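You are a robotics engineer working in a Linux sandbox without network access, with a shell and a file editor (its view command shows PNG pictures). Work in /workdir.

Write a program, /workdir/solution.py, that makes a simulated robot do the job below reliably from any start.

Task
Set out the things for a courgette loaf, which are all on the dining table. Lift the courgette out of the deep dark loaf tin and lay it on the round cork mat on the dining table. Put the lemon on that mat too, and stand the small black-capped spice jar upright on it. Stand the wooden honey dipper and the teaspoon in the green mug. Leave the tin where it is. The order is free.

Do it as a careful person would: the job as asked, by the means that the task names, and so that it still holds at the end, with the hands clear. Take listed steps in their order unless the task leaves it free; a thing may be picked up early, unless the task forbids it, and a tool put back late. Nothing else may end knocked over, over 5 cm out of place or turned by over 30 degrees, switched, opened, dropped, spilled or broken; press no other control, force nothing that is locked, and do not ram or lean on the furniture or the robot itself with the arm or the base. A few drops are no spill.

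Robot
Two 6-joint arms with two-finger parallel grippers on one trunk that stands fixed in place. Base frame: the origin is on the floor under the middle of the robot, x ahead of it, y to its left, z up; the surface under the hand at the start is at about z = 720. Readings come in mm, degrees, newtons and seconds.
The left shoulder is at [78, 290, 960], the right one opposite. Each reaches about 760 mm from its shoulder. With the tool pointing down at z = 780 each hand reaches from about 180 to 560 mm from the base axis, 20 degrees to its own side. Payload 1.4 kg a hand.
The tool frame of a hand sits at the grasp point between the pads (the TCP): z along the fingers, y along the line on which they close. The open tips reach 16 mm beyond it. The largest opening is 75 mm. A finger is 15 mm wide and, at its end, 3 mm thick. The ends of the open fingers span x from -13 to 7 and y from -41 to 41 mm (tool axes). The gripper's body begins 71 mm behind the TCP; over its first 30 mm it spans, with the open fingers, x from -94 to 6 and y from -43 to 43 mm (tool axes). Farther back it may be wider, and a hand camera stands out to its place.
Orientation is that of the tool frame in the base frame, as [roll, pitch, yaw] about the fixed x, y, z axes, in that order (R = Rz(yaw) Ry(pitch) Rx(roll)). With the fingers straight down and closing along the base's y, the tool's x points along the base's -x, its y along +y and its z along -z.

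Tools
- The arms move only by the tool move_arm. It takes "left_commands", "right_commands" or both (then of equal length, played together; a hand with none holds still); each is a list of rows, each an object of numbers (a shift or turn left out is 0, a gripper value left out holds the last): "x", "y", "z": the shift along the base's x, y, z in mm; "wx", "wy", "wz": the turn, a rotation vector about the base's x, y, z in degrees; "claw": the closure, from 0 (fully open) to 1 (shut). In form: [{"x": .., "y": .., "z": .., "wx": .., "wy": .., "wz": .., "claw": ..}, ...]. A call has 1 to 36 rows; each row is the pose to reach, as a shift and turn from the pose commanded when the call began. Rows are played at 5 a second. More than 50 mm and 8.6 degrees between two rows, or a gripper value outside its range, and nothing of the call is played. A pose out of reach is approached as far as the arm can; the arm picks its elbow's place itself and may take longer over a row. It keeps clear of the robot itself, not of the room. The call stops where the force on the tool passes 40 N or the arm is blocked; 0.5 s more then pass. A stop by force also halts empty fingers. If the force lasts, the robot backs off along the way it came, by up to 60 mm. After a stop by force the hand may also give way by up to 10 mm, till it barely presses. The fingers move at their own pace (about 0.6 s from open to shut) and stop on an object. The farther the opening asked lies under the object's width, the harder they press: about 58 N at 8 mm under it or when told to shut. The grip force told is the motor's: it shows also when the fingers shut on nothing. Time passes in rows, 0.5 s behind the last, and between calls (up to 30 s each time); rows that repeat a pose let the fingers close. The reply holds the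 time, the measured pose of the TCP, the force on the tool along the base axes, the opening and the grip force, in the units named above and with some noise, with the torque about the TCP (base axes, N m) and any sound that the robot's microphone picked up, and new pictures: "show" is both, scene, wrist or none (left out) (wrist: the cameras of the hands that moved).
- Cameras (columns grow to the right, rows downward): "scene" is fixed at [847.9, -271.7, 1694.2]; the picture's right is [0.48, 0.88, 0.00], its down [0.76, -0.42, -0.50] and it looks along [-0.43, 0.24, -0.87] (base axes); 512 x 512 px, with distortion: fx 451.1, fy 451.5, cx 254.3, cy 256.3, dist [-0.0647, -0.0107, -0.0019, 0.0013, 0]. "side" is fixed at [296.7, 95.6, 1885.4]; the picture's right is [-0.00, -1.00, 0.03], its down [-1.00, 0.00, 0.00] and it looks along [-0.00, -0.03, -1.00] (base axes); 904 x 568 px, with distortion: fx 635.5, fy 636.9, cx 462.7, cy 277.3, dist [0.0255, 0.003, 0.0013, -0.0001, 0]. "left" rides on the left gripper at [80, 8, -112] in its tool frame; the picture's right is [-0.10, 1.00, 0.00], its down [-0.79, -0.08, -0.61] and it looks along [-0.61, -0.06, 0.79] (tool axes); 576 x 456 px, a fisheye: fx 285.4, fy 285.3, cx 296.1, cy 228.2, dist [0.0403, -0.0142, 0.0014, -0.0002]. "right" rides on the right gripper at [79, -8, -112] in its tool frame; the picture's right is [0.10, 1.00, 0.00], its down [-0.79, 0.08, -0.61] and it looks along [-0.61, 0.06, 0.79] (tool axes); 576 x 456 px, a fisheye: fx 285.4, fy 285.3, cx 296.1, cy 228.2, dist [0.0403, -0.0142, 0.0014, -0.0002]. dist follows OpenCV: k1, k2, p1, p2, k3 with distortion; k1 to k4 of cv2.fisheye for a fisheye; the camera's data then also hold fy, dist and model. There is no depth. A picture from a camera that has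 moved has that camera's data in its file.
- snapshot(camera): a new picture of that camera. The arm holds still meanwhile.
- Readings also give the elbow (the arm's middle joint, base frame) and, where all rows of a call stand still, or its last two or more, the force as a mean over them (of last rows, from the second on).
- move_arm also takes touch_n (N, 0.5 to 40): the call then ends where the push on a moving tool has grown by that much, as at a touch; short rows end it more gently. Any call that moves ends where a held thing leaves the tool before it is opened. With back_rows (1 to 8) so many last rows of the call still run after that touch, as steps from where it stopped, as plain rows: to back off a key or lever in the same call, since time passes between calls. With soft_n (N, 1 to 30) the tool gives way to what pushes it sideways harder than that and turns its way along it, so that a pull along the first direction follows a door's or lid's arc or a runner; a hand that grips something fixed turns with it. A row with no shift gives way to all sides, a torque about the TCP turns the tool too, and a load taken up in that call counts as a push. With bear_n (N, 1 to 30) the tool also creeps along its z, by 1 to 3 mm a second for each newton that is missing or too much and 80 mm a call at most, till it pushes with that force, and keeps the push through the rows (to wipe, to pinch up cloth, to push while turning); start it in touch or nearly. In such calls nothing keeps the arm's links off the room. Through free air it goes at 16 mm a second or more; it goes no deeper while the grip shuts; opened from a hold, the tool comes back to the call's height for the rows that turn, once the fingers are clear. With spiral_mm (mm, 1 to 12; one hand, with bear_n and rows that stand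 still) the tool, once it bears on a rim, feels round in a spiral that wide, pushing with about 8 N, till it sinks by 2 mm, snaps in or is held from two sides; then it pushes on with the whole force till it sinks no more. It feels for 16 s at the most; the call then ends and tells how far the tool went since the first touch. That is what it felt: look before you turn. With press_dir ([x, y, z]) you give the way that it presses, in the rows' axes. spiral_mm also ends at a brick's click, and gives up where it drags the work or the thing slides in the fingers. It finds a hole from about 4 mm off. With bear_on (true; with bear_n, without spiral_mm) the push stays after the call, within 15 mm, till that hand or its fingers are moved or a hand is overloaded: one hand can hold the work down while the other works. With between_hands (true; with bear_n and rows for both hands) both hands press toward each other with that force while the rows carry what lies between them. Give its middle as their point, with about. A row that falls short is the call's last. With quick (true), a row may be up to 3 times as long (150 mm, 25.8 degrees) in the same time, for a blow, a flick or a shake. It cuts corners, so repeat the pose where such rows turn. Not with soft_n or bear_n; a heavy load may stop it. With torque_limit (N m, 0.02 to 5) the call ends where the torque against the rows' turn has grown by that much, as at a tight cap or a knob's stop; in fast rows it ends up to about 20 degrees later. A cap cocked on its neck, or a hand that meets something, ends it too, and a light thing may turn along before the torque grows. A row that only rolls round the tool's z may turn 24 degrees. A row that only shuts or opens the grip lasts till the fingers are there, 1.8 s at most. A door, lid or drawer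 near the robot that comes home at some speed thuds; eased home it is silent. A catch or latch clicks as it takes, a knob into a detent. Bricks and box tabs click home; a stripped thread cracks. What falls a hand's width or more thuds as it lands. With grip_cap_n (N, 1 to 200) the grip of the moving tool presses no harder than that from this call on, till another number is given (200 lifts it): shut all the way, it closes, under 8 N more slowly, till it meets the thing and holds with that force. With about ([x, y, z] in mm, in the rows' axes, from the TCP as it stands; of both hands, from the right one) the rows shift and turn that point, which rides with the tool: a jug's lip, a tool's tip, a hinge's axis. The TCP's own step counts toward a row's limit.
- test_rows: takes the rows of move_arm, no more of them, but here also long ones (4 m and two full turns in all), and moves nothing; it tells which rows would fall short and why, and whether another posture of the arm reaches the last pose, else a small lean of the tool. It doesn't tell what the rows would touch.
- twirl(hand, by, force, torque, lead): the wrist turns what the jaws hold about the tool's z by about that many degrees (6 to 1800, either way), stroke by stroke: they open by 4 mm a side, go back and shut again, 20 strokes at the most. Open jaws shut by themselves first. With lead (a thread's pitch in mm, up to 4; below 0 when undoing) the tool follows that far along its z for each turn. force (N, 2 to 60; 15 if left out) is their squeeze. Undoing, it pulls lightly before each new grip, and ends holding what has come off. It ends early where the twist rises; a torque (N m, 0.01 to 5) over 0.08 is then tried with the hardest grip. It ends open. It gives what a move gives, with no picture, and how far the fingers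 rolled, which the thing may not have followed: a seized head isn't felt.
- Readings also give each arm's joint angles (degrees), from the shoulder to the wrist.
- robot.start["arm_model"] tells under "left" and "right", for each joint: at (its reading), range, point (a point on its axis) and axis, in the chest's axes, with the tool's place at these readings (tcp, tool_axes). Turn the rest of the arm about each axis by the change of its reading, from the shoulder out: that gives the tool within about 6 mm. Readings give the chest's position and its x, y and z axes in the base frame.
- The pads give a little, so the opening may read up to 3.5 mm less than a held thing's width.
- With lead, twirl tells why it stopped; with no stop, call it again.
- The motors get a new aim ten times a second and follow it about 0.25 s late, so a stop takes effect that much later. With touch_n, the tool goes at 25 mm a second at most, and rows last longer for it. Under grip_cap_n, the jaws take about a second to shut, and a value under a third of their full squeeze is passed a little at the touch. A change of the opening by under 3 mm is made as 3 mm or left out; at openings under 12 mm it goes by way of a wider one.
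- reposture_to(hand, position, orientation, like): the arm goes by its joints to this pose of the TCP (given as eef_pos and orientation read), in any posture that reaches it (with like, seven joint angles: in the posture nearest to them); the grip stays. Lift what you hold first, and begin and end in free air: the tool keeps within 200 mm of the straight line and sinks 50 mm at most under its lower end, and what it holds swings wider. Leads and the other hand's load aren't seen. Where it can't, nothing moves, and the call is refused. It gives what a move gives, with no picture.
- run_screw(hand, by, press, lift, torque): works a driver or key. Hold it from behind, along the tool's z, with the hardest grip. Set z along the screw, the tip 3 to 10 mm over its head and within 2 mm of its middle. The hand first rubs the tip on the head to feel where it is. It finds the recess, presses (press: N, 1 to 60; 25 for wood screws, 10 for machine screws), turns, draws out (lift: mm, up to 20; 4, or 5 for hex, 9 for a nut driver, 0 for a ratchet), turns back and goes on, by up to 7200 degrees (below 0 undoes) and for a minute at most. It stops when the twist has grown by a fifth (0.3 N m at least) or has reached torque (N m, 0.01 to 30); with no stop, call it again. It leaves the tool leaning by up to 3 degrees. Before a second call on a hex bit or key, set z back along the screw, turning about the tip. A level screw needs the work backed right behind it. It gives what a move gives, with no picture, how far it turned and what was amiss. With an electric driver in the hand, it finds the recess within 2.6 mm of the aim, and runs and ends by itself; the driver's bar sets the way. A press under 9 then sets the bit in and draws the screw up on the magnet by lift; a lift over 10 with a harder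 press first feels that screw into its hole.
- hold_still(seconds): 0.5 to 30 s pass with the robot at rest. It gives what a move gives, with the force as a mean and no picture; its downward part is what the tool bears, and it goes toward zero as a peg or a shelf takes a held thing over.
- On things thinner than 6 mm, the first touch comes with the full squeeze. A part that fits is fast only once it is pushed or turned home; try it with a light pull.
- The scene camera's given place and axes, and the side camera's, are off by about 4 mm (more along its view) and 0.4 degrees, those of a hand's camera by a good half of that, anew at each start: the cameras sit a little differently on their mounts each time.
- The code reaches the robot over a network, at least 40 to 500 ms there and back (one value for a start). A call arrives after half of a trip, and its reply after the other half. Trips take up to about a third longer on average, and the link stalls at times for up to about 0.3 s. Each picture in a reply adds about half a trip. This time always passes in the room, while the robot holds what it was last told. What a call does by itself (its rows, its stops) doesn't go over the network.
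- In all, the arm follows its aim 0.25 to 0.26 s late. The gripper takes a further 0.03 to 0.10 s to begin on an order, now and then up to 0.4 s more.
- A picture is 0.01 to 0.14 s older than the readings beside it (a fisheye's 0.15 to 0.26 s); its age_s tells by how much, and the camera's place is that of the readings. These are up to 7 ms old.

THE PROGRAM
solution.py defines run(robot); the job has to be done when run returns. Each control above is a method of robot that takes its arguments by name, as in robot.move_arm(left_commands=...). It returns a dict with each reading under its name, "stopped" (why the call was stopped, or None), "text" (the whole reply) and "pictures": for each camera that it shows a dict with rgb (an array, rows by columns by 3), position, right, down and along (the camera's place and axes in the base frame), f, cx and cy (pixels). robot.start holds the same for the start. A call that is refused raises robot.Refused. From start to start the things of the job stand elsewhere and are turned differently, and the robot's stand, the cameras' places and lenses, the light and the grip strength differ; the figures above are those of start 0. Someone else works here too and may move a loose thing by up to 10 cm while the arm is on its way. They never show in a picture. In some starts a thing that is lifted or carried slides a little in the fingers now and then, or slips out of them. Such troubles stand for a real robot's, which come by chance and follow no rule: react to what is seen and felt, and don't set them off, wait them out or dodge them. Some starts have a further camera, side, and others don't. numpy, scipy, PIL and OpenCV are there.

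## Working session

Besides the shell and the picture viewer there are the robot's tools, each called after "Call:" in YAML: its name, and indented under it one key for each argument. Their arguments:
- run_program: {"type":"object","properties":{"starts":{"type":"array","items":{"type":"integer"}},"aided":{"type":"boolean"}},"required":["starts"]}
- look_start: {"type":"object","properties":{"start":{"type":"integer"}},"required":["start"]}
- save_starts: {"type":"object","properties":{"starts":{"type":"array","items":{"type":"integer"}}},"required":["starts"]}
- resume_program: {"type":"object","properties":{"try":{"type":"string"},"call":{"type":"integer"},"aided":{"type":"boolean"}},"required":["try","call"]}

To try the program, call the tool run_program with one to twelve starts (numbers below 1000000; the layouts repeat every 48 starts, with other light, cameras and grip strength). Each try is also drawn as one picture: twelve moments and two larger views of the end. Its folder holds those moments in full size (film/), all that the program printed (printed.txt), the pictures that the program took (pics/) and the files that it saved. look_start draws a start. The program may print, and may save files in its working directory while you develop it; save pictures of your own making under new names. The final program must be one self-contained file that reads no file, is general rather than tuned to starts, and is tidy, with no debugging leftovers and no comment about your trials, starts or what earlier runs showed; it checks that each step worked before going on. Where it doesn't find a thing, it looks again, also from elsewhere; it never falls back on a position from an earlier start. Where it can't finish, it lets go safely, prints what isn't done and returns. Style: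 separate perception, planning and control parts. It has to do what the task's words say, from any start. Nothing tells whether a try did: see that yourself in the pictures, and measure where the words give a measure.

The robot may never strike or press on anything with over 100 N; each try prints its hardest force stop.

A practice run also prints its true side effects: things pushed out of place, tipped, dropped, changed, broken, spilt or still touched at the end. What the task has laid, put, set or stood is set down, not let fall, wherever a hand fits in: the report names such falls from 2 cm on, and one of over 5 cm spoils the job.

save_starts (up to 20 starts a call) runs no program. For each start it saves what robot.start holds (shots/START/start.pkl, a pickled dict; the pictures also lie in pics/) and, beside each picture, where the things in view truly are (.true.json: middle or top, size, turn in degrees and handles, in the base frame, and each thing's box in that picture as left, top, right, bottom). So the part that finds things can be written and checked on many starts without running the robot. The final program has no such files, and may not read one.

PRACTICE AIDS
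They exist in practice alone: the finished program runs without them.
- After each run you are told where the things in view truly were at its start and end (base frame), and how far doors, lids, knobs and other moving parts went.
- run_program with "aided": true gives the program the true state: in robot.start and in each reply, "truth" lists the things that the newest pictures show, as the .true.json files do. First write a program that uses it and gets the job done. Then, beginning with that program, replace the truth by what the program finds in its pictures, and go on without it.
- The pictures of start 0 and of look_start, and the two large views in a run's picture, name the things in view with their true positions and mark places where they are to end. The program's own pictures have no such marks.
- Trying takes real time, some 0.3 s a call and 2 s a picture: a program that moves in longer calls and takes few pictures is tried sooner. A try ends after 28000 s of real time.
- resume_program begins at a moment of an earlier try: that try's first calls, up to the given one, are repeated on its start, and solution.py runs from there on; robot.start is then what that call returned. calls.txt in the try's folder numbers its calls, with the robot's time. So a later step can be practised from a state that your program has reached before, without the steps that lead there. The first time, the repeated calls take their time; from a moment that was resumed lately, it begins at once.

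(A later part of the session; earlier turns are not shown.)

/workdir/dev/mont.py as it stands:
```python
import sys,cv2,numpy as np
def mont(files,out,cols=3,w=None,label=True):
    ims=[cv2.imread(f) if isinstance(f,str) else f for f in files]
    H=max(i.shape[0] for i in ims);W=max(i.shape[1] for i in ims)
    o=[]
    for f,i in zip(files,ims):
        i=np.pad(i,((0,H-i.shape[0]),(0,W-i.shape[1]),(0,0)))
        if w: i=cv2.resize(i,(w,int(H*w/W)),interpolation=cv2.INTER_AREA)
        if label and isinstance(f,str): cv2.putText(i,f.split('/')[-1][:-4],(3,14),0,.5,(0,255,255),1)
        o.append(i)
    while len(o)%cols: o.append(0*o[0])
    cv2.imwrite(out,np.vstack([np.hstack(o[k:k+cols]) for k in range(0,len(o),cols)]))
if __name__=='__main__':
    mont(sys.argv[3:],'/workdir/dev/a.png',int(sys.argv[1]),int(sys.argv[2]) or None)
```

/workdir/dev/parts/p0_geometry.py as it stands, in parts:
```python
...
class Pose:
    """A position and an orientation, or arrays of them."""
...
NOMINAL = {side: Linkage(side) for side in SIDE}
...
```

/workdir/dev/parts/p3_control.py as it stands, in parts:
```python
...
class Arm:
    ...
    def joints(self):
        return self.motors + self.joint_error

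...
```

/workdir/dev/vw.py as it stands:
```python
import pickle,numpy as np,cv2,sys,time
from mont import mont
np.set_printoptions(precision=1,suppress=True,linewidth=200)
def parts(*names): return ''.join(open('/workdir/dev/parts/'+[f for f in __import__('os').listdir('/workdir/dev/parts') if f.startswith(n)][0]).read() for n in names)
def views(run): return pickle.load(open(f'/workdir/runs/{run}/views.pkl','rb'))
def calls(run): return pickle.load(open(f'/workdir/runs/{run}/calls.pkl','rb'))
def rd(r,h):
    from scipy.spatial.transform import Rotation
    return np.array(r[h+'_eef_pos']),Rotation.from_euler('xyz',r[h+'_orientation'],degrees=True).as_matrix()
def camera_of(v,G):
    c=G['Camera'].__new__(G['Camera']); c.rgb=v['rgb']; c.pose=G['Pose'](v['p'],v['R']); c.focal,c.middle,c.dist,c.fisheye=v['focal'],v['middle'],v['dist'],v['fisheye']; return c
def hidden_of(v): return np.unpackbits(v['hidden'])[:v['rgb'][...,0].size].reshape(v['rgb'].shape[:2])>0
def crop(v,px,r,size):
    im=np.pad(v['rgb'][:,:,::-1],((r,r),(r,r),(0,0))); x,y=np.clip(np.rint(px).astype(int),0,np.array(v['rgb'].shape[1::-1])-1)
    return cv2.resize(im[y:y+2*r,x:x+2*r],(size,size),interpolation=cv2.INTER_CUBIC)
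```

Call:
run_program:
  starts: [13,14,15,16,17,18,19,20,21,22,3,6]
  aided: true

```text
start 13: the program ran to its end; ended at 202 s after 132 calls; force stops 0; side effects: teaspoon on the floor; picture: runs/011_start13/film.png
truly, at the start (base frame, mm): courgette middle [420.0, 60.0, 747.0], turned -90.0 degrees; round place mat middle [560.0, -280.0, 723.0], turned -90.0 degrees; lemon middle [319.0, -162.0, 748.0], turned -130.0 degrees; jar of cinnamon middle [639.0, -52.0, 762.0], turned -23.0 degrees; honey dipper middle [544.0, 318.0, 732.0], turned 83.0 degrees; stoneware mug middle [687.0, 127.0, 764.0], turned 163.0 degrees; teaspoon middle [291.0, 23.0, 727.0], turned -69.0 degrees; loaf tin middle [420.0, 60.0, 755.0], turned -90.0 degrees
truly, at the end (base frame, mm): courgette middle [557.0, -348.0, 749.0], turned -165.0 degrees; round place mat middle [560.0, -280.0, 723.0], turned -90.0 degrees; lemon middle [484.0, -233.0, 754.0], turned -122.0 degrees; jar of cinnamon middle [636.0, -206.0, 768.0], turned -22.0 degrees; honey dipper middle [720.0, 107.0, 792.0], turned 138.0 degrees; stoneware mug middle [687.0, 127.0, 764.0], turned 163.0 degrees; teaspoon middle [402.0, -96.0, 7.0], turned 147.0 degrees
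c96 v36 SETBACK the fingers didn't get it
c101 v38 SETBACK it can't be reached
c131 v49 SETBACK it can't be reached
not done: ['spoon']
calls 132 views 51 cpu 21

start 14: the program ran to its end; ended at 260 s after 154 calls; force stops 0; side effects: none; picture: runs/011_start14/film.png
truly, at the start (base frame, mm): courgette middle [420.0, 110.0, 747.0], turned -90.0 degrees; round place mat middle [560.0, -230.0, 723.0], turned -90.0 degrees; lemon middle [319.0, -152.0, 748.0], turned -42.0 degrees; jar of cinnamon middle [584.0, 5.0, 762.0], turned -102.0 degrees; honey dipper middle [506.0, 355.0, 732.0], turned 120.0 degrees; stoneware mug middle [616.0, 213.0, 764.0], turned 12.0 degrees; teaspoon middle [309.0, 114.0, 727.0], turned 90.0 degrees; loaf tin middle [420.0, 110.0, 755.0], turned -90.0 degrees
truly, at the end (base frame, mm): courgette middle [554.0, -301.0, 749.0], turned -165.0 degrees; round place mat middle [560.0, -230.0, 723.0], turned -90.0 degrees; lemon middle [492.0, -183.0, 754.0], turned -75.0 degrees; jar of cinnamon middle [636.0, -157.0, 768.0], turned -123.0 degrees; honey dipper middle [597.0, 216.0, 789.0], turned 129.0 degrees; stoneware mug middle [608.0, 217.0, 764.0], turned 10.0 degrees; teaspoon middle [602.0, 206.0, 783.0], turned 180.0 degrees
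not done: []
calls 154 views 57 cpu 19

start 15: the program ran to its end; ended at 238 s after 142 calls; force stops 0; side effects: none; picture: runs/011_start15/film.png
truly, at the start (base frame, mm): courgette middle [370.0, 110.0, 747.0], turned -90.0 degrees; round place mat middle [510.0, -230.0, 723.0], turned -90.0 degrees; lemon middle [245.0, -5.0, 748.0], turned 82.0 degrees; jar of cinnamon middle [569.0, 8.0, 762.0], turned 38.0 degrees; honey dipper middle [512.0, 381.0, 732.0], turned -109.0 degrees; stoneware mug middle [634.0, 178.0, 764.0], turned 59.0 degrees; teaspoon middle [250.0, 179.0, 727.0], turned -72.0 degrees; loaf tin middle [370.0, 110.0, 755.0], turned -90.0 degrees
truly, at the end (base frame, mm): courgette middle [506.0, -302.0, 749.0], turned -165.0 degrees; round place mat middle [510.0, -230.0, 723.0], turned -90.0 degrees; lemon middle [439.0, -182.0, 754.0], turned 39.0 degrees; jar of cinnamon middle [559.0, -160.0, 768.0], turned 38.0 degrees; honey dipper middle [638.0, 171.0, 789.0], turned -175.0 degrees; stoneware mug middle [633.0, 178.0, 764.0], turned 59.0 degrees; teaspoon middle [642.0, 148.0, 787.0], turned -174.0 degrees
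not done: []
calls 142 views 57 cpu 20

start 16: the program ran to its end; ended at 269 s after 161 calls; force stops 0; side effects: none; picture: runs/011_start16/film.png
truly, at the start (base frame, mm): courgette middle [420.0, 110.0, 747.0], turned -90.0 degrees; round place mat middle [560.0, -230.0, 723.0], turned -90.0 degrees; lemon middle [306.0, -87.0, 748.0], turned 86.0 degrees; jar of cinnamon middle [542.0, 20.0, 762.0], turned -176.0 degrees; honey dipper middle [443.0, 337.0, 732.0], turned 11.0 degrees; stoneware mug middle [608.0, 201.0, 764.0], turned 150.0 degrees; teaspoon middle [282.0, 138.0, 727.0], turned 87.0 degrees; loaf tin middle [420.0, 110.0, 755.0], turned -90.0 degrees
truly, at the end (base frame, mm): courgette middle [557.0, -301.0, 749.0], turned -166.0 degrees; round place mat middle [560.0, -230.0, 723.0], turned -90.0 degrees; lemon middle [486.0, -182.0, 754.0], turned 60.0 degrees; jar of cinnamon middle [611.0, -159.0, 768.0], turned 153.0 degrees; honey dipper middle [613.0, 183.0, 788.0], turned 90.0 degrees; stoneware mug middle [607.0, 203.0, 764.0], turned 151.0 degrees; teaspoon middle [641.0, 192.0, 785.0], turned 131.0 degrees
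c141 v53 SETBACK the arm fell short of its aim
not done: []
calls 161 views 63 cpu 22

start 17: the program ran to its end; ended at 210 s after 153 calls; force stops 0; side effects: none; picture: runs/011_start17/film.png
truly, at the start (base frame, mm): courgette middle [370.0, 110.0, 747.0], turned -90.0 degrees; round place mat middle [510.0, -230.0, 723.0], turned -90.0 degrees; lemon middle [215.0, -97.0, 748.0], turned 166.0 degrees; jar of cinnamon middle [534.0, -3.0, 762.0], turned -1.0 degrees; honey dipper middle [353.0, 328.0, 732.0], turned 106.0 degrees; stoneware mug middle [540.0, 284.0, 764.0], turned 74.0 degrees; teaspoon middle [251.0, 181.0, 727.0], turned -113.0 degrees; loaf tin middle [370.0, 110.0, 755.0], turned -90.0 degrees
truly, at the end (base frame, mm): courgette middle [507.0, -302.0, 749.0], turned -165.0 degrees; round place mat middle [510.0, -230.0, 723.0], turned -90.0 degrees; lemon middle [433.0, -183.0, 754.0], turned 104.0 degrees; jar of cinnamon middle [562.0, -156.0, 768.0], turned 2.0 degrees; honey dipper middle [544.0, 256.0, 787.0], turned 138.0 degrees; stoneware mug middle [540.0, 284.0, 764.0], turned 74.0 degrees; teaspoon middle [556.0, 253.0, 790.0], turned 152.0 degrees
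c67 v25 SETBACK it isn't where it was
not done: []
calls 153 views 60 cpu 23

start 18: the program ran to its end; ended at 255 s after 160 calls; force stops 0; side effects: none; picture: runs/011_start18/film.png
truly, at the start (base frame, mm): courgette middle [370.0, 110.0, 747.0], turned -90.0 degrees; round place mat middle [510.0, -230.0, 723.0], turned -90.0 degrees; lemon middle [203.0, -34.0, 748.0], turned 62.0 degrees; jar of cinnamon middle [494.0, 22.0, 762.0], turned 116.0 degrees; honey dipper middle [528.0, 281.0, 732.0], turned -48.0 degrees; stoneware mug middle [672.0, 160.0, 764.0], turned 17.0 degrees; teaspoon middle [256.0, 121.0, 727.0], turned -97.0 degrees; loaf tin middle [370.0, 110.0, 755.0], turned -90.0 degrees
truly, at the end (base frame, mm): courgette middle [508.0, -303.0, 749.0], turned -165.0 degrees; round place mat middle [510.0, -230.0, 723.0], turned -90.0 degrees; lemon middle [450.0, -197.0, 754.0], turned 3.0 degrees; jar of cinnamon middle [561.0, -160.0, 768.0], turned 87.0 degrees; honey dipper middle [644.0, 144.0, 787.0], turned 106.0 degrees; stoneware mug middle [670.0, 161.0, 764.0], turned 17.0 degrees; teaspoon middle [668.0, 156.0, 782.0], turned -143.0 degrees
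not done: []
calls 160 views 57 cpu 21

start 19: the program ran to its end; ended at 240 s after 165 calls; force stops 0; side effects: none; picture: runs/011_start19/film.png
truly, at the start (base frame, mm): courgette middle [370.0, 110.0, 747.0], turned -90.0 degrees; round place mat middle [510.0, -230.0, 723.0], turned -90.0 degrees; lemon middle [256.0, -219.0, 748.0], turned -57.0 degrees; jar of cinnamon middle [596.0, 23.0, 762.0], turned -68.0 degrees; honey dipper middle [334.0, 322.0, 732.0], turned -73.0 degrees; stoneware mug middle [600.0, 251.0, 764.0], turned 49.0 degrees; teaspoon middle [263.0, 19.0, 727.0], turned 84.0 degrees; loaf tin middle [370.0, 110.0, 755.0], turned -90.0 degrees
truly, at the end (base frame, mm): courgette middle [508.0, -301.0, 749.0], turned -166.0 degrees; round place mat middle [510.0, -230.0, 723.0], turned -90.0 degrees; lemon middle [438.0, -182.0, 754.0], turned -91.0 degrees; jar of cinnamon middle [566.0, -159.0, 768.0], turned -117.0 degrees; honey dipper middle [585.0, 252.0, 799.0], turned -150.0 degrees; stoneware mug middle [596.0, 250.0, 764.0], turned 48.0 degrees; teaspoon middle [597.0, 228.0, 782.0], turned 118.0 degrees
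c101 v36 SETBACK a move was stopped: stopped in row 6 (left hand): the held thing left the tool; the commanded pose is now the measured one
not done: []
calls 165 views 62 cpu 22

start 20: the program ran to its end; ended at 260 s after 152 calls; force stops 0; side effects: lemon broken; picture: runs/011_start20/film.png
truly, at the start (base frame, mm): courgette middle [370.0, 160.0, 747.0], turned -90.0 degrees; round place mat middle [510.0, -180.0, 723.0], turned -90.0 degrees; lemon middle [219.0, 4.0, 748.0], turned 110.0 degrees; jar of cinnamon middle [489.0, 74.0, 762.0], turned 8.0 degrees; honey dipper middle [520.0, 383.0, 732.0], turned 115.0 degrees; stoneware mug middle [542.0, 176.0, 764.0], turned 94.0 degrees; teaspoon middle [223.0, 196.0, 727.0], turned -97.0 degrees; loaf tin middle [370.0, 160.0, 755.0], turned -90.0 degrees
truly, at the end (base frame, mm): courgette middle [507.0, -251.0, 749.0], turned -165.0 degrees; round place mat middle [510.0, -180.0, 723.0], turned -90.0 degrees; lemon middle [457.0, -131.0, 753.0], turned 83.0 degrees; jar of cinnamon middle [559.0, -106.0, 768.0], turned -22.0 degrees; honey dipper middle [548.0, 149.0, 785.0], turned 135.0 degrees; stoneware mug middle [542.0, 176.0, 764.0], turned 94.0 degrees; teaspoon middle [561.0, 146.0, 788.0], turned 149.0 degrees
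not done: []
calls 152 views 57 cpu 20

start 21: the program ran to its end; ended at 221 s after 159 calls; force stops 0; side effects: none; picture: runs/011_start21/film.png
truly, at the start (base frame, mm): courgette middle [370.0, 110.0, 747.0], turned -90.0 degrees; round place mat middle [510.0, -230.0, 723.0], turned -90.0 degrees; lemon middle [201.0, -34.0, 748.0], turned -111.0 degrees; jar of cinnamon middle [480.0, 4.0, 762.0], turned -10.0 degrees; honey dipper middle [540.0, 349.0, 732.0], turned -151.0 degrees; stoneware mug middle [513.0, 193.0, 764.0], turned -78.0 degrees; teaspoon middle [215.0, 131.0, 727.0], turned -82.0 degrees; loaf tin middle [370.0, 110.0, 755.0], turned -90.0 degrees
truly, at the end (base frame, mm): courgette middle [507.0, -302.0, 749.0], turned -165.0 degrees; round place mat middle [510.0, -230.0, 723.0], turned -90.0 degrees; lemon middle [433.0, -177.0, 754.0], turned -179.0 degrees; jar of cinnamon middle [555.0, -158.0, 768.0], turned -25.0 degrees; honey dipper middle [510.0, 199.0, 787.0], turned 120.0 degrees; stoneware mug middle [513.0, 193.0, 764.0], turned -78.0 degrees; teaspoon middle [527.0, 203.0, 785.0], turned -166.0 degrees
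not done: []
calls 159 views 57 cpu 21

start 22: the program ran to its end; ended at 221 s after 149 calls; force stops 0; side effects: lemon broken; picture: runs/011_start22/film.png
truly, at the start (base frame, mm): courgette middle [420.0, 110.0, 747.0], turned -90.0 degrees; round place mat middle [560.0, -230.0, 723.0], turned -90.0 degrees; lemon middle [318.0, -186.0, 748.0], turned 10.0 degrees; jar of cinnamon middle [629.0, 63.0, 762.0], turned 172.0 degrees; honey dipper middle [545.0, 346.0, 732.0], turned 43.0 degrees; stoneware mug middle [588.0, 189.0, 764.0], turned -112.0 degrees; teaspoon middle [311.0, 195.0, 727.0], turned -89.0 degrees; loaf tin middle [420.0, 110.0, 755.0], turned -90.0 degrees
truly, at the end (base frame, mm): courgette middle [557.0, -301.0, 749.0], turned -166.0 degrees; round place mat middle [560.0, -230.0, 723.0], turned -90.0 degrees; lemon middle [488.0, -187.0, 754.0], turned -30.0 degrees; jar of cinnamon middle [611.0, -156.0, 768.0], turned 157.0 degrees; honey dipper middle [595.0, 217.0, 786.0], turned -125.0 degrees; stoneware mug middle [588.0, 189.0, 764.0], turned -112.0 degrees; teaspoon middle [611.0, 195.0, 788.0], turned 143.0 degrees
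not done: []
calls 149 views 57 cpu 21

start 3: the program ran to its end; ended at 220 s after 127 calls; force stops 0; side effects: none; picture: runs/011_start3/film.png
truly, at the start (base frame, mm): courgette middle [420.0, 60.0, 747.0], turned -90.0 degrees; round place mat middle [560.0, -280.0, 723.0], turned -90.0 degrees; lemon middle [324.0, -158.0, 748.0], turned -177.0 degrees; jar of cinnamon middle [599.0, -21.0, 762.0], turned 41.0 degrees; honey dipper middle [608.0, 296.0, 732.0], turned -162.0 degrees; stoneware mug middle [631.0, 145.0, 764.0], turned 87.0 degrees; teaspoon middle [286.0, 63.0, 727.0], turned 105.0 degrees; loaf tin middle [420.0, 60.0, 755.0], turned -90.0 degrees
truly, at the end (base frame, mm): courgette middle [559.0, -350.0, 749.0], turned -166.0 degrees; round place mat middle [560.0, -280.0, 723.0], turned -90.0 degrees; lemon middle [489.0, -233.0, 754.0], turned 164.0 degrees; jar of cinnamon middle [634.0, -206.0, 768.0], turned 25.0 degrees; honey dipper middle [606.0, 400.0, 730.0], turned 157.0 degrees; stoneware mug middle [631.0, 145.0, 764.0], turned 87.0 degrees; teaspoon middle [645.0, 117.0, 787.0], turned 126.0 degrees
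c120 v47 SETBACK the fingers didn't get it
c126 v49 SETBACK it can't be reached
c126 v49 SETBACK it can't be reached
not done: ['dipper']
calls 127 views 51 cpu 21

start 6: the program ran to its end; ended at 292 s after 159 calls; force stops 0; side effects: none; picture: runs/011_start6/film.png
truly, at the start (base frame, mm): courgette middle [320.0, 160.0, 747.0], turned -90.0 degrees; round place mat middle [460.0, -180.0, 723.0], turned -90.0 degrees; lemon middle [207.0, -127.0, 748.0], turned 0.0 degrees; jar of cinnamon middle [528.0, 46.0, 762.0], turned 107.0 degrees; honey dipper middle [400.0, 341.0, 732.0], turned 170.0 degrees; stoneware mug middle [541.0, 193.0, 764.0], turned -87.0 degrees; teaspoon middle [178.0, 180.0, 727.0], turned -101.0 degrees; loaf tin middle [320.0, 160.0, 755.0], turned -90.0 degrees; orange middle [650.0, 100.0, 755.0], turned -90.0 degrees
truly, at the end (base frame, mm): courgette middle [457.0, -251.0, 749.0], turned -165.0 degrees; round place mat middle [460.0, -180.0, 723.0], turned -90.0 degrees; lemon middle [398.0, -126.0, 754.0], turned -78.0 degrees; jar of cinnamon middle [511.0, -107.0, 768.0], turned 64.0 degrees; honey dipper middle [545.0, 222.0, 787.0], turned -123.0 degrees; stoneware mug middle [541.0, 193.0, 764.0], turned -86.0 degrees; teaspoon middle [553.0, 199.0, 786.0], turned -171.0 degrees
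not done: []
calls 159 views 57 cpu 20
```

```bash
cd /workdir/runs; for s in 20 22 21 18; do echo == $s; grep -A22 -E ' lemon (right|left)' 011_start$s/log.txt | cut -c1-220; done; grep -h -A12 ' lemon right' 011_start*/log.txt | grep gripped; tail -5 011_start20/printed.txt
```

```text
== 20
c41 v15 lemon right grasps 500 spots 978 cost 1.9 hold [ 6.9 -0.4  1.5] axis [97.7 -0.  21.1] open 75.0
c43 v16   look right missing []
c44 v16   miss [-0.4  0.2 -0.3]
c45 v17   look right missing []
c46 v17   miss [ 0.2  0.2 -0.7]
c47 v18   look right missing []
c48 v18   gripped 49.9 25.4
c49 v18   miss [-1.8 -1.9 -0.6]
c51 v20   look right scene missing []
c51 v20   load lemon [-6.4 -0.  -0. ] [97.7 -0.  21.1] width 48.2 z 749.9 807.9 | off [ 0.  -0.3 -0. ] yaw 108.0 118.5 tilt 2 -0.1 [749.0, 808.0]
c51 v20   place 978 [ 438.6 -123.   755. ] [  0. 100.   0.]
c54 v22   look right scene missing []
c54 v22   load lemon [-5.5 -0.   0.1] [97.7 -0.  21.1] width 48.2 z 756.1 814.1 | off [0.  0.5 0. ] yaw 80.0 90.8 tilt 4 -0.9 [755.0, 816.0]
c55 v22   miss [-0.1 -0.4  1.1]
c57 v22   landed True [ 2.5 -0.  -0.7] [-5.5, -2.6, 0.3]
c61 v24   look right scene missing [] lemon [ 0.  0. 16.] 0
c61 v24 jar right grasps 146 spots 888 cost 0.4 hold [-7.  -5.3 -1.1] axis [-44.2  -0.  -89.7] open 71.9
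c63 v25   look right missing [] lemon [ 0.  0. 16.] 0
c64 v25   miss [-0.8 -0.4 -0. ]
c65 v26   look right missing [] lemon [ 0.  0. 16.] 0
c69 v26   miss [-2.1  0.2  1.7]
c70 v27   look right missing [] lemon [ 0.  0. 16.] 0
c71 v27   gripped 43.2 31.8
== 22
c42 v15 lemon right grasps 500 spots 984 cost 0.8 hold [-6.6  0.1 -2.1] axis [-100.    -0.     1.9] open 75.0
c44 v16   look right missing []
c46 v16   miss [-1.7 -0.8 -1.3]
c47 v17   look right missing []
c48 v17   miss [ 0.6 -2.  -0.6]
c49 v18   look right missing []
c50 v18   gripped 50.3 26.9
c51 v18   miss [-2.  -0.7 -5.2]
c53 v20   look right scene missing []
c53 v20   load lemon [-8.   0.  -0.5] [-100.    -0.     1.9] width 49.6 z 754.0 812.0 | off [-0.  -0.1 -0. ] yaw 11.0 10.7 tilt 2 0.6 [753.0, 813.0]
c53 v20   place 984 [ 487.8 -182.3  755. ] [ 86.6 -50.    0. ]
c56 v22   look right scene missing []
c56 v22   load lemon [-6.7  0.  -0.9] [-100.    -0.     1.9] width 49.6 z 761.0 819.0 | off [-0.  -0.2 -0. ] yaw -30.0 -29.9 tilt 2 0.6 [760.0, 821.0]
c57 v22   miss [-0.4  1.3 -0.8]
c59 v22   landed True [ 0.1 -1.4  0.6] [-3.8, -0.9, -1.8]
c63 v24   look right scene missing []
c63 v24 jar right grasps 176 spots 840 cost 0.9 hold [-9.1 -1.5 -1.7] axis [-74.9  -0.  -66.3] open 73.2
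c65 v25   look right missing []
c69 v25   miss [2.7 1.3 4.8]
c70 v26   look right missing []
c72 v26   miss [-0.1  0.5 -0.9]
c73 v27   look right missing []
c74 v27   gripped 43.3 32.6
== 21
c42 v15 lemon right grasps 500 spots 988 cost 8.3 hold [7.  4.6 8.4] axis [99.1 -0.  13.2] open 72.7
c44 v16   look right missing []
c45 v16   miss [-1.9  0.6  0.2]
c46 v17   look right missing []
c49 v17   miss [-1.1 -0.1 -2.1]
c50 v17   no registration
c50 v18   look right missing []
c51 v18   gripped 53.9 25.0
c53 v18   miss [-2.8  0.1 -2.5]
c55 v20   look right scene missing []
c55 v20   load lemon [-7.8  0.  12.5] [99.1 -0.  13.2] width 53.4 z 750.1 808.1 | off [-0.   1.9  0. ] yaw -109.0 -94.0 tilt 12 -0.2 [743.0, 818.0]
c55 v20   place 988 [ 437.6 -177.5  755. ] [-96.6 -25.9   0. ]
c58 v22   look right scene missing []
c58 v22   load lemon [-6.5  0.  12.4] [99.1 -0.  13.2] width 53.4 z 760.6 818.6 | off [-0.   0.8 -0. ] yaw 180.0 -165.2 tilt 14 -0.3 [751.0, 829.0]
c61 v22   miss [ 1.8  0.6 -0.6]
c63 v22   landed True [-2.8  0.4 -1.4] [1.5, 0.0, -0.3]
c67 v24   look right scene missing [] lemon [ 0.  0. 16.] 0
c67 v24 jar right grasps 191 spots 888 cost 0.4 hold [-5.5 -7.  -1.4] axis [-19.   -0.  -98.2] open 74.6
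c69 v25   look right missing [] lemon [ 0.  0. 16.] 0
c73 v25   miss [-0.1 -0.1  2. ]
c74 v26   look right missing [] lemon [ 0.  0. 16.] 0
c78 v26   miss [-3.2 -1.3 -4.6]
c79 v27   look right missing [] lemon [ 0.  0. 16.] 0
== 18
c43 v15 lemon right grasps 500 spots 998 cost 8.8 hold [-5.3 -2.7  6.1] axis [-98.5  -0.  -17.3] open 71.6
c45 v16   look right missing []
c48 v16   miss [-1.   0.8  0.5]
c49 v17   look right missing []
c53 v17   miss [-0.2  2.5 -1.7]
c54 v18   look right missing []
c55 v18   gripped 51.0 27.0
c56 v18   miss [-2.1 -1.1 -0.3]
c58 v20   look right scene missing []
c58 v20   load lemon [-10.8   0.    9.2] [-98.5  -0.  -17.3] width 51.0 z 748.6 806.6 | off [0.  3.5 0. ] yaw 64.0 81.5 tilt 6 0.9 [746.0, 811.0]
c58 v20   place 998 [ 438.3 -182.2  755. ] [96.6 25.9  0. ]
c61 v22   look right scene missing []
c61 v22   load lemon [-10.1   0.   10.6] [-98.5  -0.  -17.3] width 50.3 z 750.3 808.3 | off [-0.   1.7  0. ] yaw -1.0 15.3 tilt 8 1.1 [746.0, 814.0]
c64 v22   miss [ 0.1 -0.2 -0.8]
c66 v22   landed True [ 5.5 -1.1 -0.3] [-5.9, 0.3, -0.5]
c70 v24   look right scene missing [] lemon [ 0.  0. 16.] 0
c70 v24 jar right grasps 500 spots 792 cost 0.3 hold [-7.6 -5.4 -2.5] axis [-37.1  -0.  -92.9] open 74.1
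c72 v25   look right missing [] lemon [ 0.  0. 16.] 0
c76 v25   miss [-1.8 -0.9  1.6]
c77 v26   look right missing [] lemon [ 0.  0. 16.] 0
c81 v26   miss [2.1 1.4 1. ]
c82 v27   look right missing [] lemon [ 0.  0. 16.] 0
c83 v27   gripped 43.2 35.5
c50 v18   gripped 53.6 27.4
c50 v18   gripped 52.4 26.3
c48 v18   gripped 52.6 27.3
c51 v18   gripped 53.2 26.2
c51 v18   gripped 52.9 26.9
c55 v18   gripped 51.0 27.0
c48 v18   gripped 53.2 26.4
c48 v18   gripped 49.9 25.4
c51 v18   gripped 53.9 25.0
c50 v18   gripped 50.3 26.9
c44 v18   gripped 53.5 27.6
c57 v18   gripped 52.8 26.0
not done: []
calls 152 views 57 cpu 20
```

```bash
cd /workdir/runs; grep -A18 -E ' spoon (right|left)' 011_start13/log.txt | cut -c1-220 | head -24; echo; grep -A18 -E ' dipper (right|left)' 011_start3/log.txt | cut -c1-220|head -30; echo; grep -B22 -A12 SETBACK 011_start16/log.txt | cut -c1-220; echo;  grep -B12 -A16 SETBACK 011_start19/log.txt | cut -c1-220
```

```text
c88 v33 spoon left grasps 388 spots 6912 cost 6.6 hold [-41.1  -0.6  11.4] axis [86.9 -0.  49.5] open 42.6
c90 v34   look left missing []
c92 v34   miss [-1.2  1.  -0.4]
c93 v35   look left missing []
c94 v35   miss [-1.7 -0.8 -0.6]
c95 v36   look left missing []
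c96 v36   says heard: thud, thud
c96 v36   gripped 0.0 45.4
c96 v36 SETBACK the fingers didn't get it
c100 v38   look left scene missing [] spoon [0.  0.  4.5] 0
c100 v38 spoon left grasps 0 spots 6912 cost inf
c101 v38 spoon right grasps 0 spots 6912 cost inf
c101 v38 spoon left grasps 0 spots 1377 cost inf
c101 v38 spoon right grasps 0 spots 477 cost inf
c101 v38 SETBACK it can't be reached
c101 v38 dipper left grasps 500 spots 6912 cost 0.8 hold [-25.3  -0.5   9.8] axis [100.   -0.   -0.6] open 35.5
c103 v39   look left missing [] spoon [0.  0.  4.5] 0
c107 v39   miss [-6.3  2.2 -3. ]
c108 v40   look left missing [] spoon [0.  0.  4.5] 0
c111 v40   miss [-1.6 -0.2  0.4]
c112 v41   look left missing [] spoon [0.  0.  4.5] 0
c113 v41   gripped 7.0 58.9
c115 v41   miss [ 0.6  1.2 -0.3]
c117 v43   look left scene missing [] spoon [0.  0.  4.5] 0

c104 v44 dipper left grasps 338 spots 6912 cost 7.5 hold [-36.9  -1.1  11. ] axis [ 92.2  -0.  -38.6] open 30.9
c106 v45   look left missing [] spoon [0. 0. 0.] -24
c109 v45   miss [-0.8 -0.4  0.9]
c110 v46   look left missing [] spoon [0. 0. 0.] -24
c114 v46   miss [ 2.5 -0.2 -4.8]
c115 v47   look left missing [] spoon [0. 0. 0.] -24
c119 v47   miss [-10.5   0.6 -17.3]
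c120 v47   gripped 0.0 40.5
c120 v47 SETBACK the fingers didn't get it
c124 v49   look left scene missing [] dipper [ 0.   0.  15.2] 0 spoon [0. 0. 0.] -24
c124 v49 dipper left grasps 0 spots 6912 cost inf
c125 v49 dipper right grasps 0 spots 6912 cost inf
c125 v49 dipper left grasps 0 spots 1761 cost inf
c126 v49 dipper right grasps 0 spots 520 cost inf
c126 v49 SETBACK it can't be reached
c126 v49 dipper left grasps 0 spots 6912 cost inf
c126 v49 dipper right grasps 0 spots 6912 cost inf
c126 v49 dipper left grasps 0 spots 1761 cost inf
c126 v49 dipper right grasps 0 spots 520 cost inf
c126 v49 SETBACK it can't be reached
c127 v50   look scene missing [] dipper [0.  0.  9.2] 0 spoon [0. 0. 0.] -24

c107 v40   load spoon [25.1 -0.  14.8] [99.5  0.   9.5] width 6.8 z 813.1 947.4 | off [ 0.  -1.4 -0. ] yaw 149.0 150.9 tilt 72 -71.7 [811.0, 948.0]
c110 v40   miss [-0.7  0.2 -1. ]
c113 v42   look left scene missing []
c113 v42   load spoon [25.4 -0.  14.7] [99.5  0.   9.5] width 6.8 z 776.8 911.7 | off [ 0.  -1.3  0. ] yaw 149.0 151.1 tilt 73 -72.7 [775.0, 913.0]
c115 v42   miss [-0.9  0.3  1.4]
c119 v44   look left scene missing [] spoon [0. 0. 0.] 5
c119 v44 dipper left grasps 500 spots 6912 cost 5.9 hold [-36.6  -0.2   9.9] axis [-96.2  -0.   27.3] open 48.2
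c121 v45   look left missing [] spoon [0. 0. 0.] 5
c123 v45   miss [-0.5 -1.2  2. ]
c124 v46   look left missing [] spoon [0. 0. 0.] 5
c126 v46   miss [-0.4 -0.1  2.2]
c127 v47   look left missing [] spoon [0. 0. 0.] 5
c128 v47   gripped 6.8 58.1
c130 v47   miss [1.4 0.2 0.5]
c132 v49   look left scene missing [] spoon [0. 0. 0.] 5
c132 v49   load dipper [-32.1  -0.   18.4] [-96.2  -0.   27.3] width 6.8 z 751.1 775.2 | off [-0. -2. -0.] yaw 7.0 7.1 tilt 1 3.7 [747.0, 773.0]
c132 v49   place 6912 [613.9 180.9 801.9] [  0.   37.5 -92.7]
c135 v51   look left scene missing [] spoon [0. 0. 0.] 5
c135 v51   load dipper [-33.1  -0.   17.8] [-96.2  -0.   27.3] width 6.8 z 814.2 945.5 | off [ 0.6 -1.8  0.8] yaw 89.0 91.5 tilt 72 -67.6 [810.0, 951.0]
c137 v51   miss [1.2 0.7 1.2]
c140 v53   look left scene missing [] spoon [0. 0. 0.] 5
c140 v53   load dipper [-33.2  -0.   19.4] [-96.2  -0.   27.3] width 6.8 z 781.1 912.7 | off [ 0. -1. -0.] yaw 85.0 87.9 tilt 72 -67.8 [776.0, 918.0]
c141 v53 SETBACK the arm fell short of its aim
c143 v55   look left scene missing []
c143 v55   load dipper [-32.8  -0.   16.3] [-96.2  -0.   27.3] width 7.2 z 767.2 902.5 | off [-0.  -1.1  0. ] yaw 79.0 76.2 tilt 74 -72.9 [764.0, 907.0]
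c143 v55   place 6912 [613.9 181.  801.9] [  0.   37.5 -92.7]
c146 v57   look left scene missing []
c146 v57   load dipper [-33.3  -0.   15.3] [-96.2  -0.   27.3] width 7.2 z 781.6 908.3 | off [-0. -2.  0.] yaw 100.0 99.8 tilt 62 -62.7 [777.0, 912.0]
c148 v57   miss [1.2 0.5 0.5]
c151 v59   look left scene missing []
c151 v59   load dipper [-33.   -0.   19.4] [-96.2  -0.   27.3] width 6.8 z 770.0 901.8 | off [ 0.  -1.8 -0. ] yaw 91.0 93.0 tilt 70 -68.1 [766.0, 907.0]
c155 v59   miss [-0.8 -1.7  6.9]
c159 v61   look left scene missing [] spoon [0. 0. 0.] -44 dipper [0. 0. 0.] 46
c161 v62   look scene missing [] spoon [0. 0. 0.] -44 dipper [0. 0. 0.] 46

c80 v31   load jar [-1.4 -0.  -0.3] [-65.4  -0.  -75.7] width 42.9 z 755.3 840.7 | off [-0.   0.7 -0. ] yaw -117.0 -60.7 tilt 0 89.5 [755.0, 840.0]
c83 v31   miss [ 1.  -0.8  2.2]
c85 v31   landed True [ 5.7 -1.4 -0.1] [-1.0, -0.4, -1.4]
c89 v33   look right scene missing []
c90 v33 spoon left grasps 359 spots 6912 cost 0.9 hold [-28.5   0.   10.4] axis [93.9 -0.  34.3] open 39.1
c92 v34   look left missing []
c93 v34   miss [-0.5 -1.5 -0.6]
c94 v35   look left missing []
c98 v35   miss [ 0.7  1.  -2.2]
c99 v36   look left missing []
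c100 v36   gripped 6.8 51.1
c101 v36   says stopped in row 6 (left hand): the held thing left the tool; the commanded pose is now the measured one
c101 v36 SETBACK a move was stopped: stopped in row 6 (left hand): the held thing left the tool; the commanded pose is now the measured one
c105 v38   look left scene missing []
c105 v38 spoon left grasps 410 spots 6912 cost 0.8 hold [-23.    0.1  12.8] axis [99.   0.  13.8] open 36.7
c107 v39   look left missing []
c108 v39   miss [-0.5 -1.5 -1.2]
c109 v40   look left missing []
c111 v40   miss [ 0.  -1.7  1.4]
c112 v41   look left missing []
c113 v41   gripped 1.8 50.7
c115 v41   miss [-2.8  0.1 -1.7]
c117 v43   look left scene missing []
c117 v43   load spoon [25.3 -0.   9.6] [99.   0.  13.8] width 1.7 z 754.0 775.0 | off [0. 1. 0.] yaw 74.0 83.7 tilt 87 -0.6 [741.0, 781.0]
c117 v43   place 6912 [591.  240.4 795.9] [-15.    8.7 -98.5]
c120 v45   look left scene missing []
c120 v45   load spoon [25.2 -0.   8.9] [99.   0.  13.8] width 1.7 z 813.2 951.2 | off [ 0.  2. -0.] yaw 124.0 153.5 tilt 98 -78.4 [811.0, 953.0]
c122 v45   miss [0.  0.2 0.5]
c125 v47   look left scene missing []
```

```bash
cd /workdir/dev; cat > t30.py <<'E'
from vw import *
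exec(parts('p0'))
def show(run,side,lo,hi):
    st,C=calls(run)
    for i in range(lo,hi+1):
        k,a,r=C[i-1]
        if k!='move_arm': print(i,k); continue
        rows=a.get(side+'_commands')
        if rows is None: continue
        p,R=rd(r,side); q=NOMINAL[side].joints(Pose(p,R))
        last=rows[-1]
        print(i,len(rows),'last',np.array([last.get(k,0) for k in ('x','y','z','wx','wy','wz')]),'p',p,'q',q,'raw',np.array(r[side+'_joint angles']),'F',r[side+'_contact_force'],'t',r['time_s'],r['stopped'])
if __name__=='__main__': show(sys.argv[1],sys.argv[2],int(sys.argv[3]),int(sys.argv[4]))
E
python3 t30.py 011_start16 left 133 156; echo; python3 t30.py 011_start3 left 105 121; python3 -c "
from vw import *
st,C=calls('011_start16'); print(C[140][2]['text'][:1500]); print(st['arm_model']['left'])"
```

```text
133 21 last [ 209.  -170.2  143.2  -70.9   44.6   75.5] p [622.9 163.4 921.5] q [   2.    60.6   51.1   50.    51.3 -107.1] raw [ -2.   60.6   0.   51.1  50.   38.7 107.1] F [-10.5, -0.5, 0.6] t 228.0 None
134 snapshot
135 snapshot
136 3 last [-0.1 -3.4 10.3 -0.5 -0.9  0.6] p [622.  159.8 916.6] q [   1.7   60.2   53.3   47.6   51.7 -108.6] raw [ -1.6  60.1   0.   53.3  47.6  38.3 108.6] F [6.9, 2.0, -0.9] t 231.0 None
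137 3 last [ 1.4  1.  13.6  0.8 -1.5  0.5] p [622.  159.3 930.6] q [   1.6   58.6   53.3   48.    51.6 -108.8] raw [ -1.6  58.6   0.   53.4  48.   38.4 108.8] F [4.4, 1.9, -2.3] t 232.4 None
138 7 last [ -7.3   8.7 -61.5   0.2   1.2  -0.6] p [617.3 163.8 888.8] q [   2.1   60.3   59.5   40.7   51.5 -106.8] raw [ -2.1  60.3   0.   59.5  40.7  38.5 106.8] F [5.7, 0.1, 0.3] t 234.6 None
139 snapshot
140 snapshot
141 6 last [ -8.5  11.2 -52.8   0.    0.4   0.4] p [612.  168.2 872.3] q [   3.2   62.1   64.    33.    57.1 -105.6] raw [ -3.2  62.    0.   64.   33.1  32.8 105.5] F [5.0, 0.9, 5.9] t 238.3 None
142 snapshot
143 snapshot
144 6 last [13.7 -7.6 50.7  5.1  3.8  2.7] p [621.2 171.3 882.7] q [   2.    60.6   56.5   45.8   46.  -109.2] raw [ -2.   60.6   0.   56.4  45.9  44.1 109.1] F [-8.5, -1.1, 0.4] t 242.1 None
145 snapshot
146 snapshot
147 6 last [  1.3 -13.   46.6  -4.9  -3.8  -2.5] p [621.4 159.9 909.3] q [   1.4   59.9   54.5   46.9   50.  -109.1] raw [ -1.4  59.9   0.   54.4  47.   40.  109.1] F [-0.1, 0.1, -2.2] t 245.6 None
148 4 last [ 2.  -1.9 19.8 -1.2 -2.1 -0.5] p [623.5 157.5 928.4] q [   1.4   58.9   53.4   47.1   51.6 -109.2] raw [ -1.4  58.8   0.   53.6  46.9  38.4 109.3] F [-0.9, 1.2, -1.9] t 247.2 None
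149 8 last [ -6.2  12.3 -75.    0.9   3.1   0.8] p [618.5 164.5 876.7] q [   2.1   61.6   59.7   39.7   51.4 -108.3] raw [ -2.1  61.7   0.   59.6  39.8  38.6 108.3] F [-3.7, -1.4, 1.4] t 249.7 None
150 snapshot
151 snapshot
152 6 last [ -7.1   9.6 -52.8   0.1  -0.1   0.2] p [615.4 163.9 869.3] q [   2.8   63.6   61.9   33.7   57.7 -106.8] raw [ -2.8  63.6   0.   62.   33.5  32.3 107. ] F [-1.6, -1.5, 8.8] t 253.1 None
153 5 last [ -2.6   9.8 -28.8   5.6   2.3   2.3] p [615.4 176.5 830.7] q [   3.3   64.8   64.3   31.7   50.8 -107.1] raw [ -3.3  64.7   0.   64.5  31.4  39.2 107.3] F [-2.8, 0.2, 8.3] t 255.0 None
154 5 last [ 6.6 -6.6 29.7 -1.5 -2.7 -1.2] p [615.7 175.1 832.6] q [   3.1   64.6   64.1   32.    50.6 -107.1] raw [ -3.1  64.5   0.   64.2  32.   39.4 107.1] F [0.8, 1.0, 2.4] t 256.8 None
155 3 last [-0.2 -1.7  9.5 -0.8 -0.4 -0.5] p [615.  174.9 833.4] q [   3.1   64.3   64.5   31.8   50.5 -107. ] raw [ -3.1  64.3   0.   64.3  32.1  39.5 106.9] F [3.5, 0.8, -0.2] t 258.3 None
156 2 last [0 0 0 0 0 0] p [614.2 173.5 834.7] q [   3.1   64.4   64.3   32.2   51.1 -106.8] raw [ -3.   64.4   0.   64.3  32.1  38.9 106.9] F [-0.4, 0.1, -0.3] t 260.4 None

105 13 last [ 41.9 147.7 -58.4   8.2  57.6  47.9] p [625.9 310.3 805.6] q [  1.7  63.8  47.6  44.4  -0.5 -11. ] raw [-1.7 63.9  0.  47.5 44.4 90.5 11.1] F [-10.3, -0.7, -0.7] t 182.4 None
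106 snapshot
107 5 last [ 17.5   1.5 -30.8  -0.9  -1.5   0.8] p [642.2 312.6 776.7] q [  2.1  70.4  41.7  42.6  -0.3 -12.1] raw [-2.1 70.4  0.  41.7 42.6 90.2 12.1] F [-6.0, -1.0, 0.5] t 184.9 None
108 3 last [-6.3 -0.8  1.  -0.1  0.6 -1. ] p [632.8 311.9 763.2] q [  2.1  70.6  43.9  42.1   0.1 -11.7] raw [-2.1 70.6  0.  43.8 42.1 89.9 11.7] F [15.0, -0.1, -3.3] t 186.4 None
109 3 last [ 2.  -1.2 10.9 -0.2 -0.9  0.1] p [635.8 311.7 773.2] q [  2.1  69.2  44.6  41.6   0.1 -11.7] raw [-2.1 69.3  0.  44.4 41.7 89.9 11.7] F [5.0, -0.1, -1.2] t 187.8 None
110 snapshot
111 5 last [  9.2  -5.8 -38.4  -0.3   1.5  -0.4] p [657.1 308.9 762.3] q [  1.8  76.6  32.7  44.    0.2 -11.6] raw [-1.8 76.8  0.  32.5 44.2 89.7 11.6] F [-13.6, -0.5, 2.3] t 190.3 None
112 4 last [-7.6  1.7 -0.7 -0.2  1.2  0.5] p [646.7 309.8 746.6] q [  1.9  77.6  33.8  44.5   0.4 -11.8] raw [-1.9 77.4  0.  34.1 44.4 89.7 11.8] F [13.6, 0.5, 0.5] t 192.0 None
113 3 last [-0.9  2.8  5.8  0.7 -0.3  0.6] p [641.8 310.9 747. ] q [  2.   75.7  37.3  43.3   0.1 -12. ] raw [-2.  75.8  0.  37.2 43.3 89.9 12.1] F [13.0, 0.5, -0.5] t 193.4 None
114 3 last [ 3.9 -0.4  3.9  0.1 -0.5 -0.7] p [643.6 310.7 757.3] q [  1.9  75.1  36.2  44.6  -0.1 -11.7] raw [-1.9 75.1  0.  36.2 44.6 90.1 11.8] F [-9.6, 0.2, 0.2] t 194.8 None
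115 snapshot
116 4 last [ -0.9  -3.5 -19.4  -0.6   0.8  -0.1] p [643.4 309.4 745.1] q [  1.8  77.6  33.9  45.2   0.1 -11.8] raw [-1.8 77.8  0.  33.5 45.4 89.9 11.8] F [-13.4, -0.1, 3.5] t 197.2 None
117 3 last [ 4.3 -0.5 10.1 -0.4 -1.5  0.1] p [646.6 309.2 746.7] q [  1.8  77.8  33.2  45.    0.2 -11.9] raw [-1.9 77.9  0.  33.1 45.1 89.8 11.8] F [4.5, -0.2, 0.9] t 198.7 None
118 3 last [ 1.  -0.3  6.  -0.3 -0.7  0.1] p [644.6 308.8 746.8] q [  1.8  76.6  35.7  43.8   0.2 -11.8] raw [-1.8 76.5  0.  35.8 43.7 89.8 11.9] F [0.3, 1.2, -0.2] t 200.1 None
119 4 last [ 8.1  0.3 15.8 -0.2 -1.7  0.2] p [658.2 308.3 770.9] q [  1.9  75.4  33.5  43.9   0.7 -12. ] raw [-1.9 75.4  0.  33.5 43.9 89.2 12. ] F [-14.3, -0.3, 1.8] t 201.7 None
120 12 last [0 0 0 0 0 0] p [658.1 304.9 745. ] q [  1.8  77.5  35.1  40.3   1.4 -12.3] raw [-1.8 77.5  0.  35.2 40.2 88.5 12.3] F [-14.2, -0.6, 2.5] t 205.2 None
121 2 last [0 0 0 0 0 0] p [661.6 304.  747.3] q [  1.8  77.9  34.   40.4   1.8 -12.7] raw [-1.8 77.7  0.  34.3 40.2 88.2 12.6] F [-6.1, -0.4, 2.0] t 206.6 None
time_s: 238.3
left_eef_pos: [612.0, 168.2, 872.3]
left_orientation: [-165.2, -58.4, -91.0]
left_contact_force: [5.0, 0.9, 5.9]
left_torque: [0.26, 0.16, 0.03]
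left_gripper_width: 7.2
left_finger_force: 58.2
left_joint angles: [-3.2, 62.0, 0.0, 64.0, 33.1, 32.8, 105.5]
left_elbow: [313.0, 314.0, 1084.1]
right_eef_pos: [181.3, -503.7, 1042.6]
right_orientation: [179.9, 11.4, 119.5]
right_contact_force: [0.3, -1.7, 0.0]
right_torque: [0.01, 0.07, -0.01]
right_gripper_width: 75.2
right_finger_force: 0.1
right_joint angles: [-59.3, -6.8, 0.0, 95.6, 79.7, 90.1, 1.1]
right_elbow: [54.0, -289.7, 1222.0]
left joints allow a turn about the tool's z of: [230.0, -10.0]
chest position: [-0.2, 0.1, 960.1]
chest axes: [[1.0, 0.0, 0.0002], [0.0, 1.0, 0.0001], [-0.0002, -0.0001, 1.0]]
{'at': [-36.8, 4.7, 0.0, 88.37, 86.61, 90.6, -36.77], 'range': [[-148.0, 173.0], [-88.0, 118.0], [0.0, 0.0], [2.0, 175.0], [-88.0, 88.0], [2.0, 178.0], [-118.0, 118.0]], 'point': [[60.0, 300.0, -40.9], [76.0, 312.0, 0.0], [76.0, 312.0, 0.0], [93.4, 324.9, 263.1], [291.8, 473.4, 309.9], [323.8, 497.3, 236.1], [292.1, 474.1, 200.6]], 'axis': [[0.0, 0.0, -1.0], [-0.5991, 0.8007, 0.0], [0.0, 0.0, 0.0], [-0.5991, 0.8007, 0.0], [-0.5991, 0.8007, 0.0], [0.8007, 0.599, 0.0055], [0.0019, -0.0117, 0.9999]], 'slides': [False, False, False, False, False, False, False], 'tcp': [247.8, 475.6, 69.7], 'tool_axes': [[-1.0, -0.0007, 0.0019], [-0.0007, 0.9999, 0.0117], [-0.0019, 0.0117, -0.9999]]}
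```

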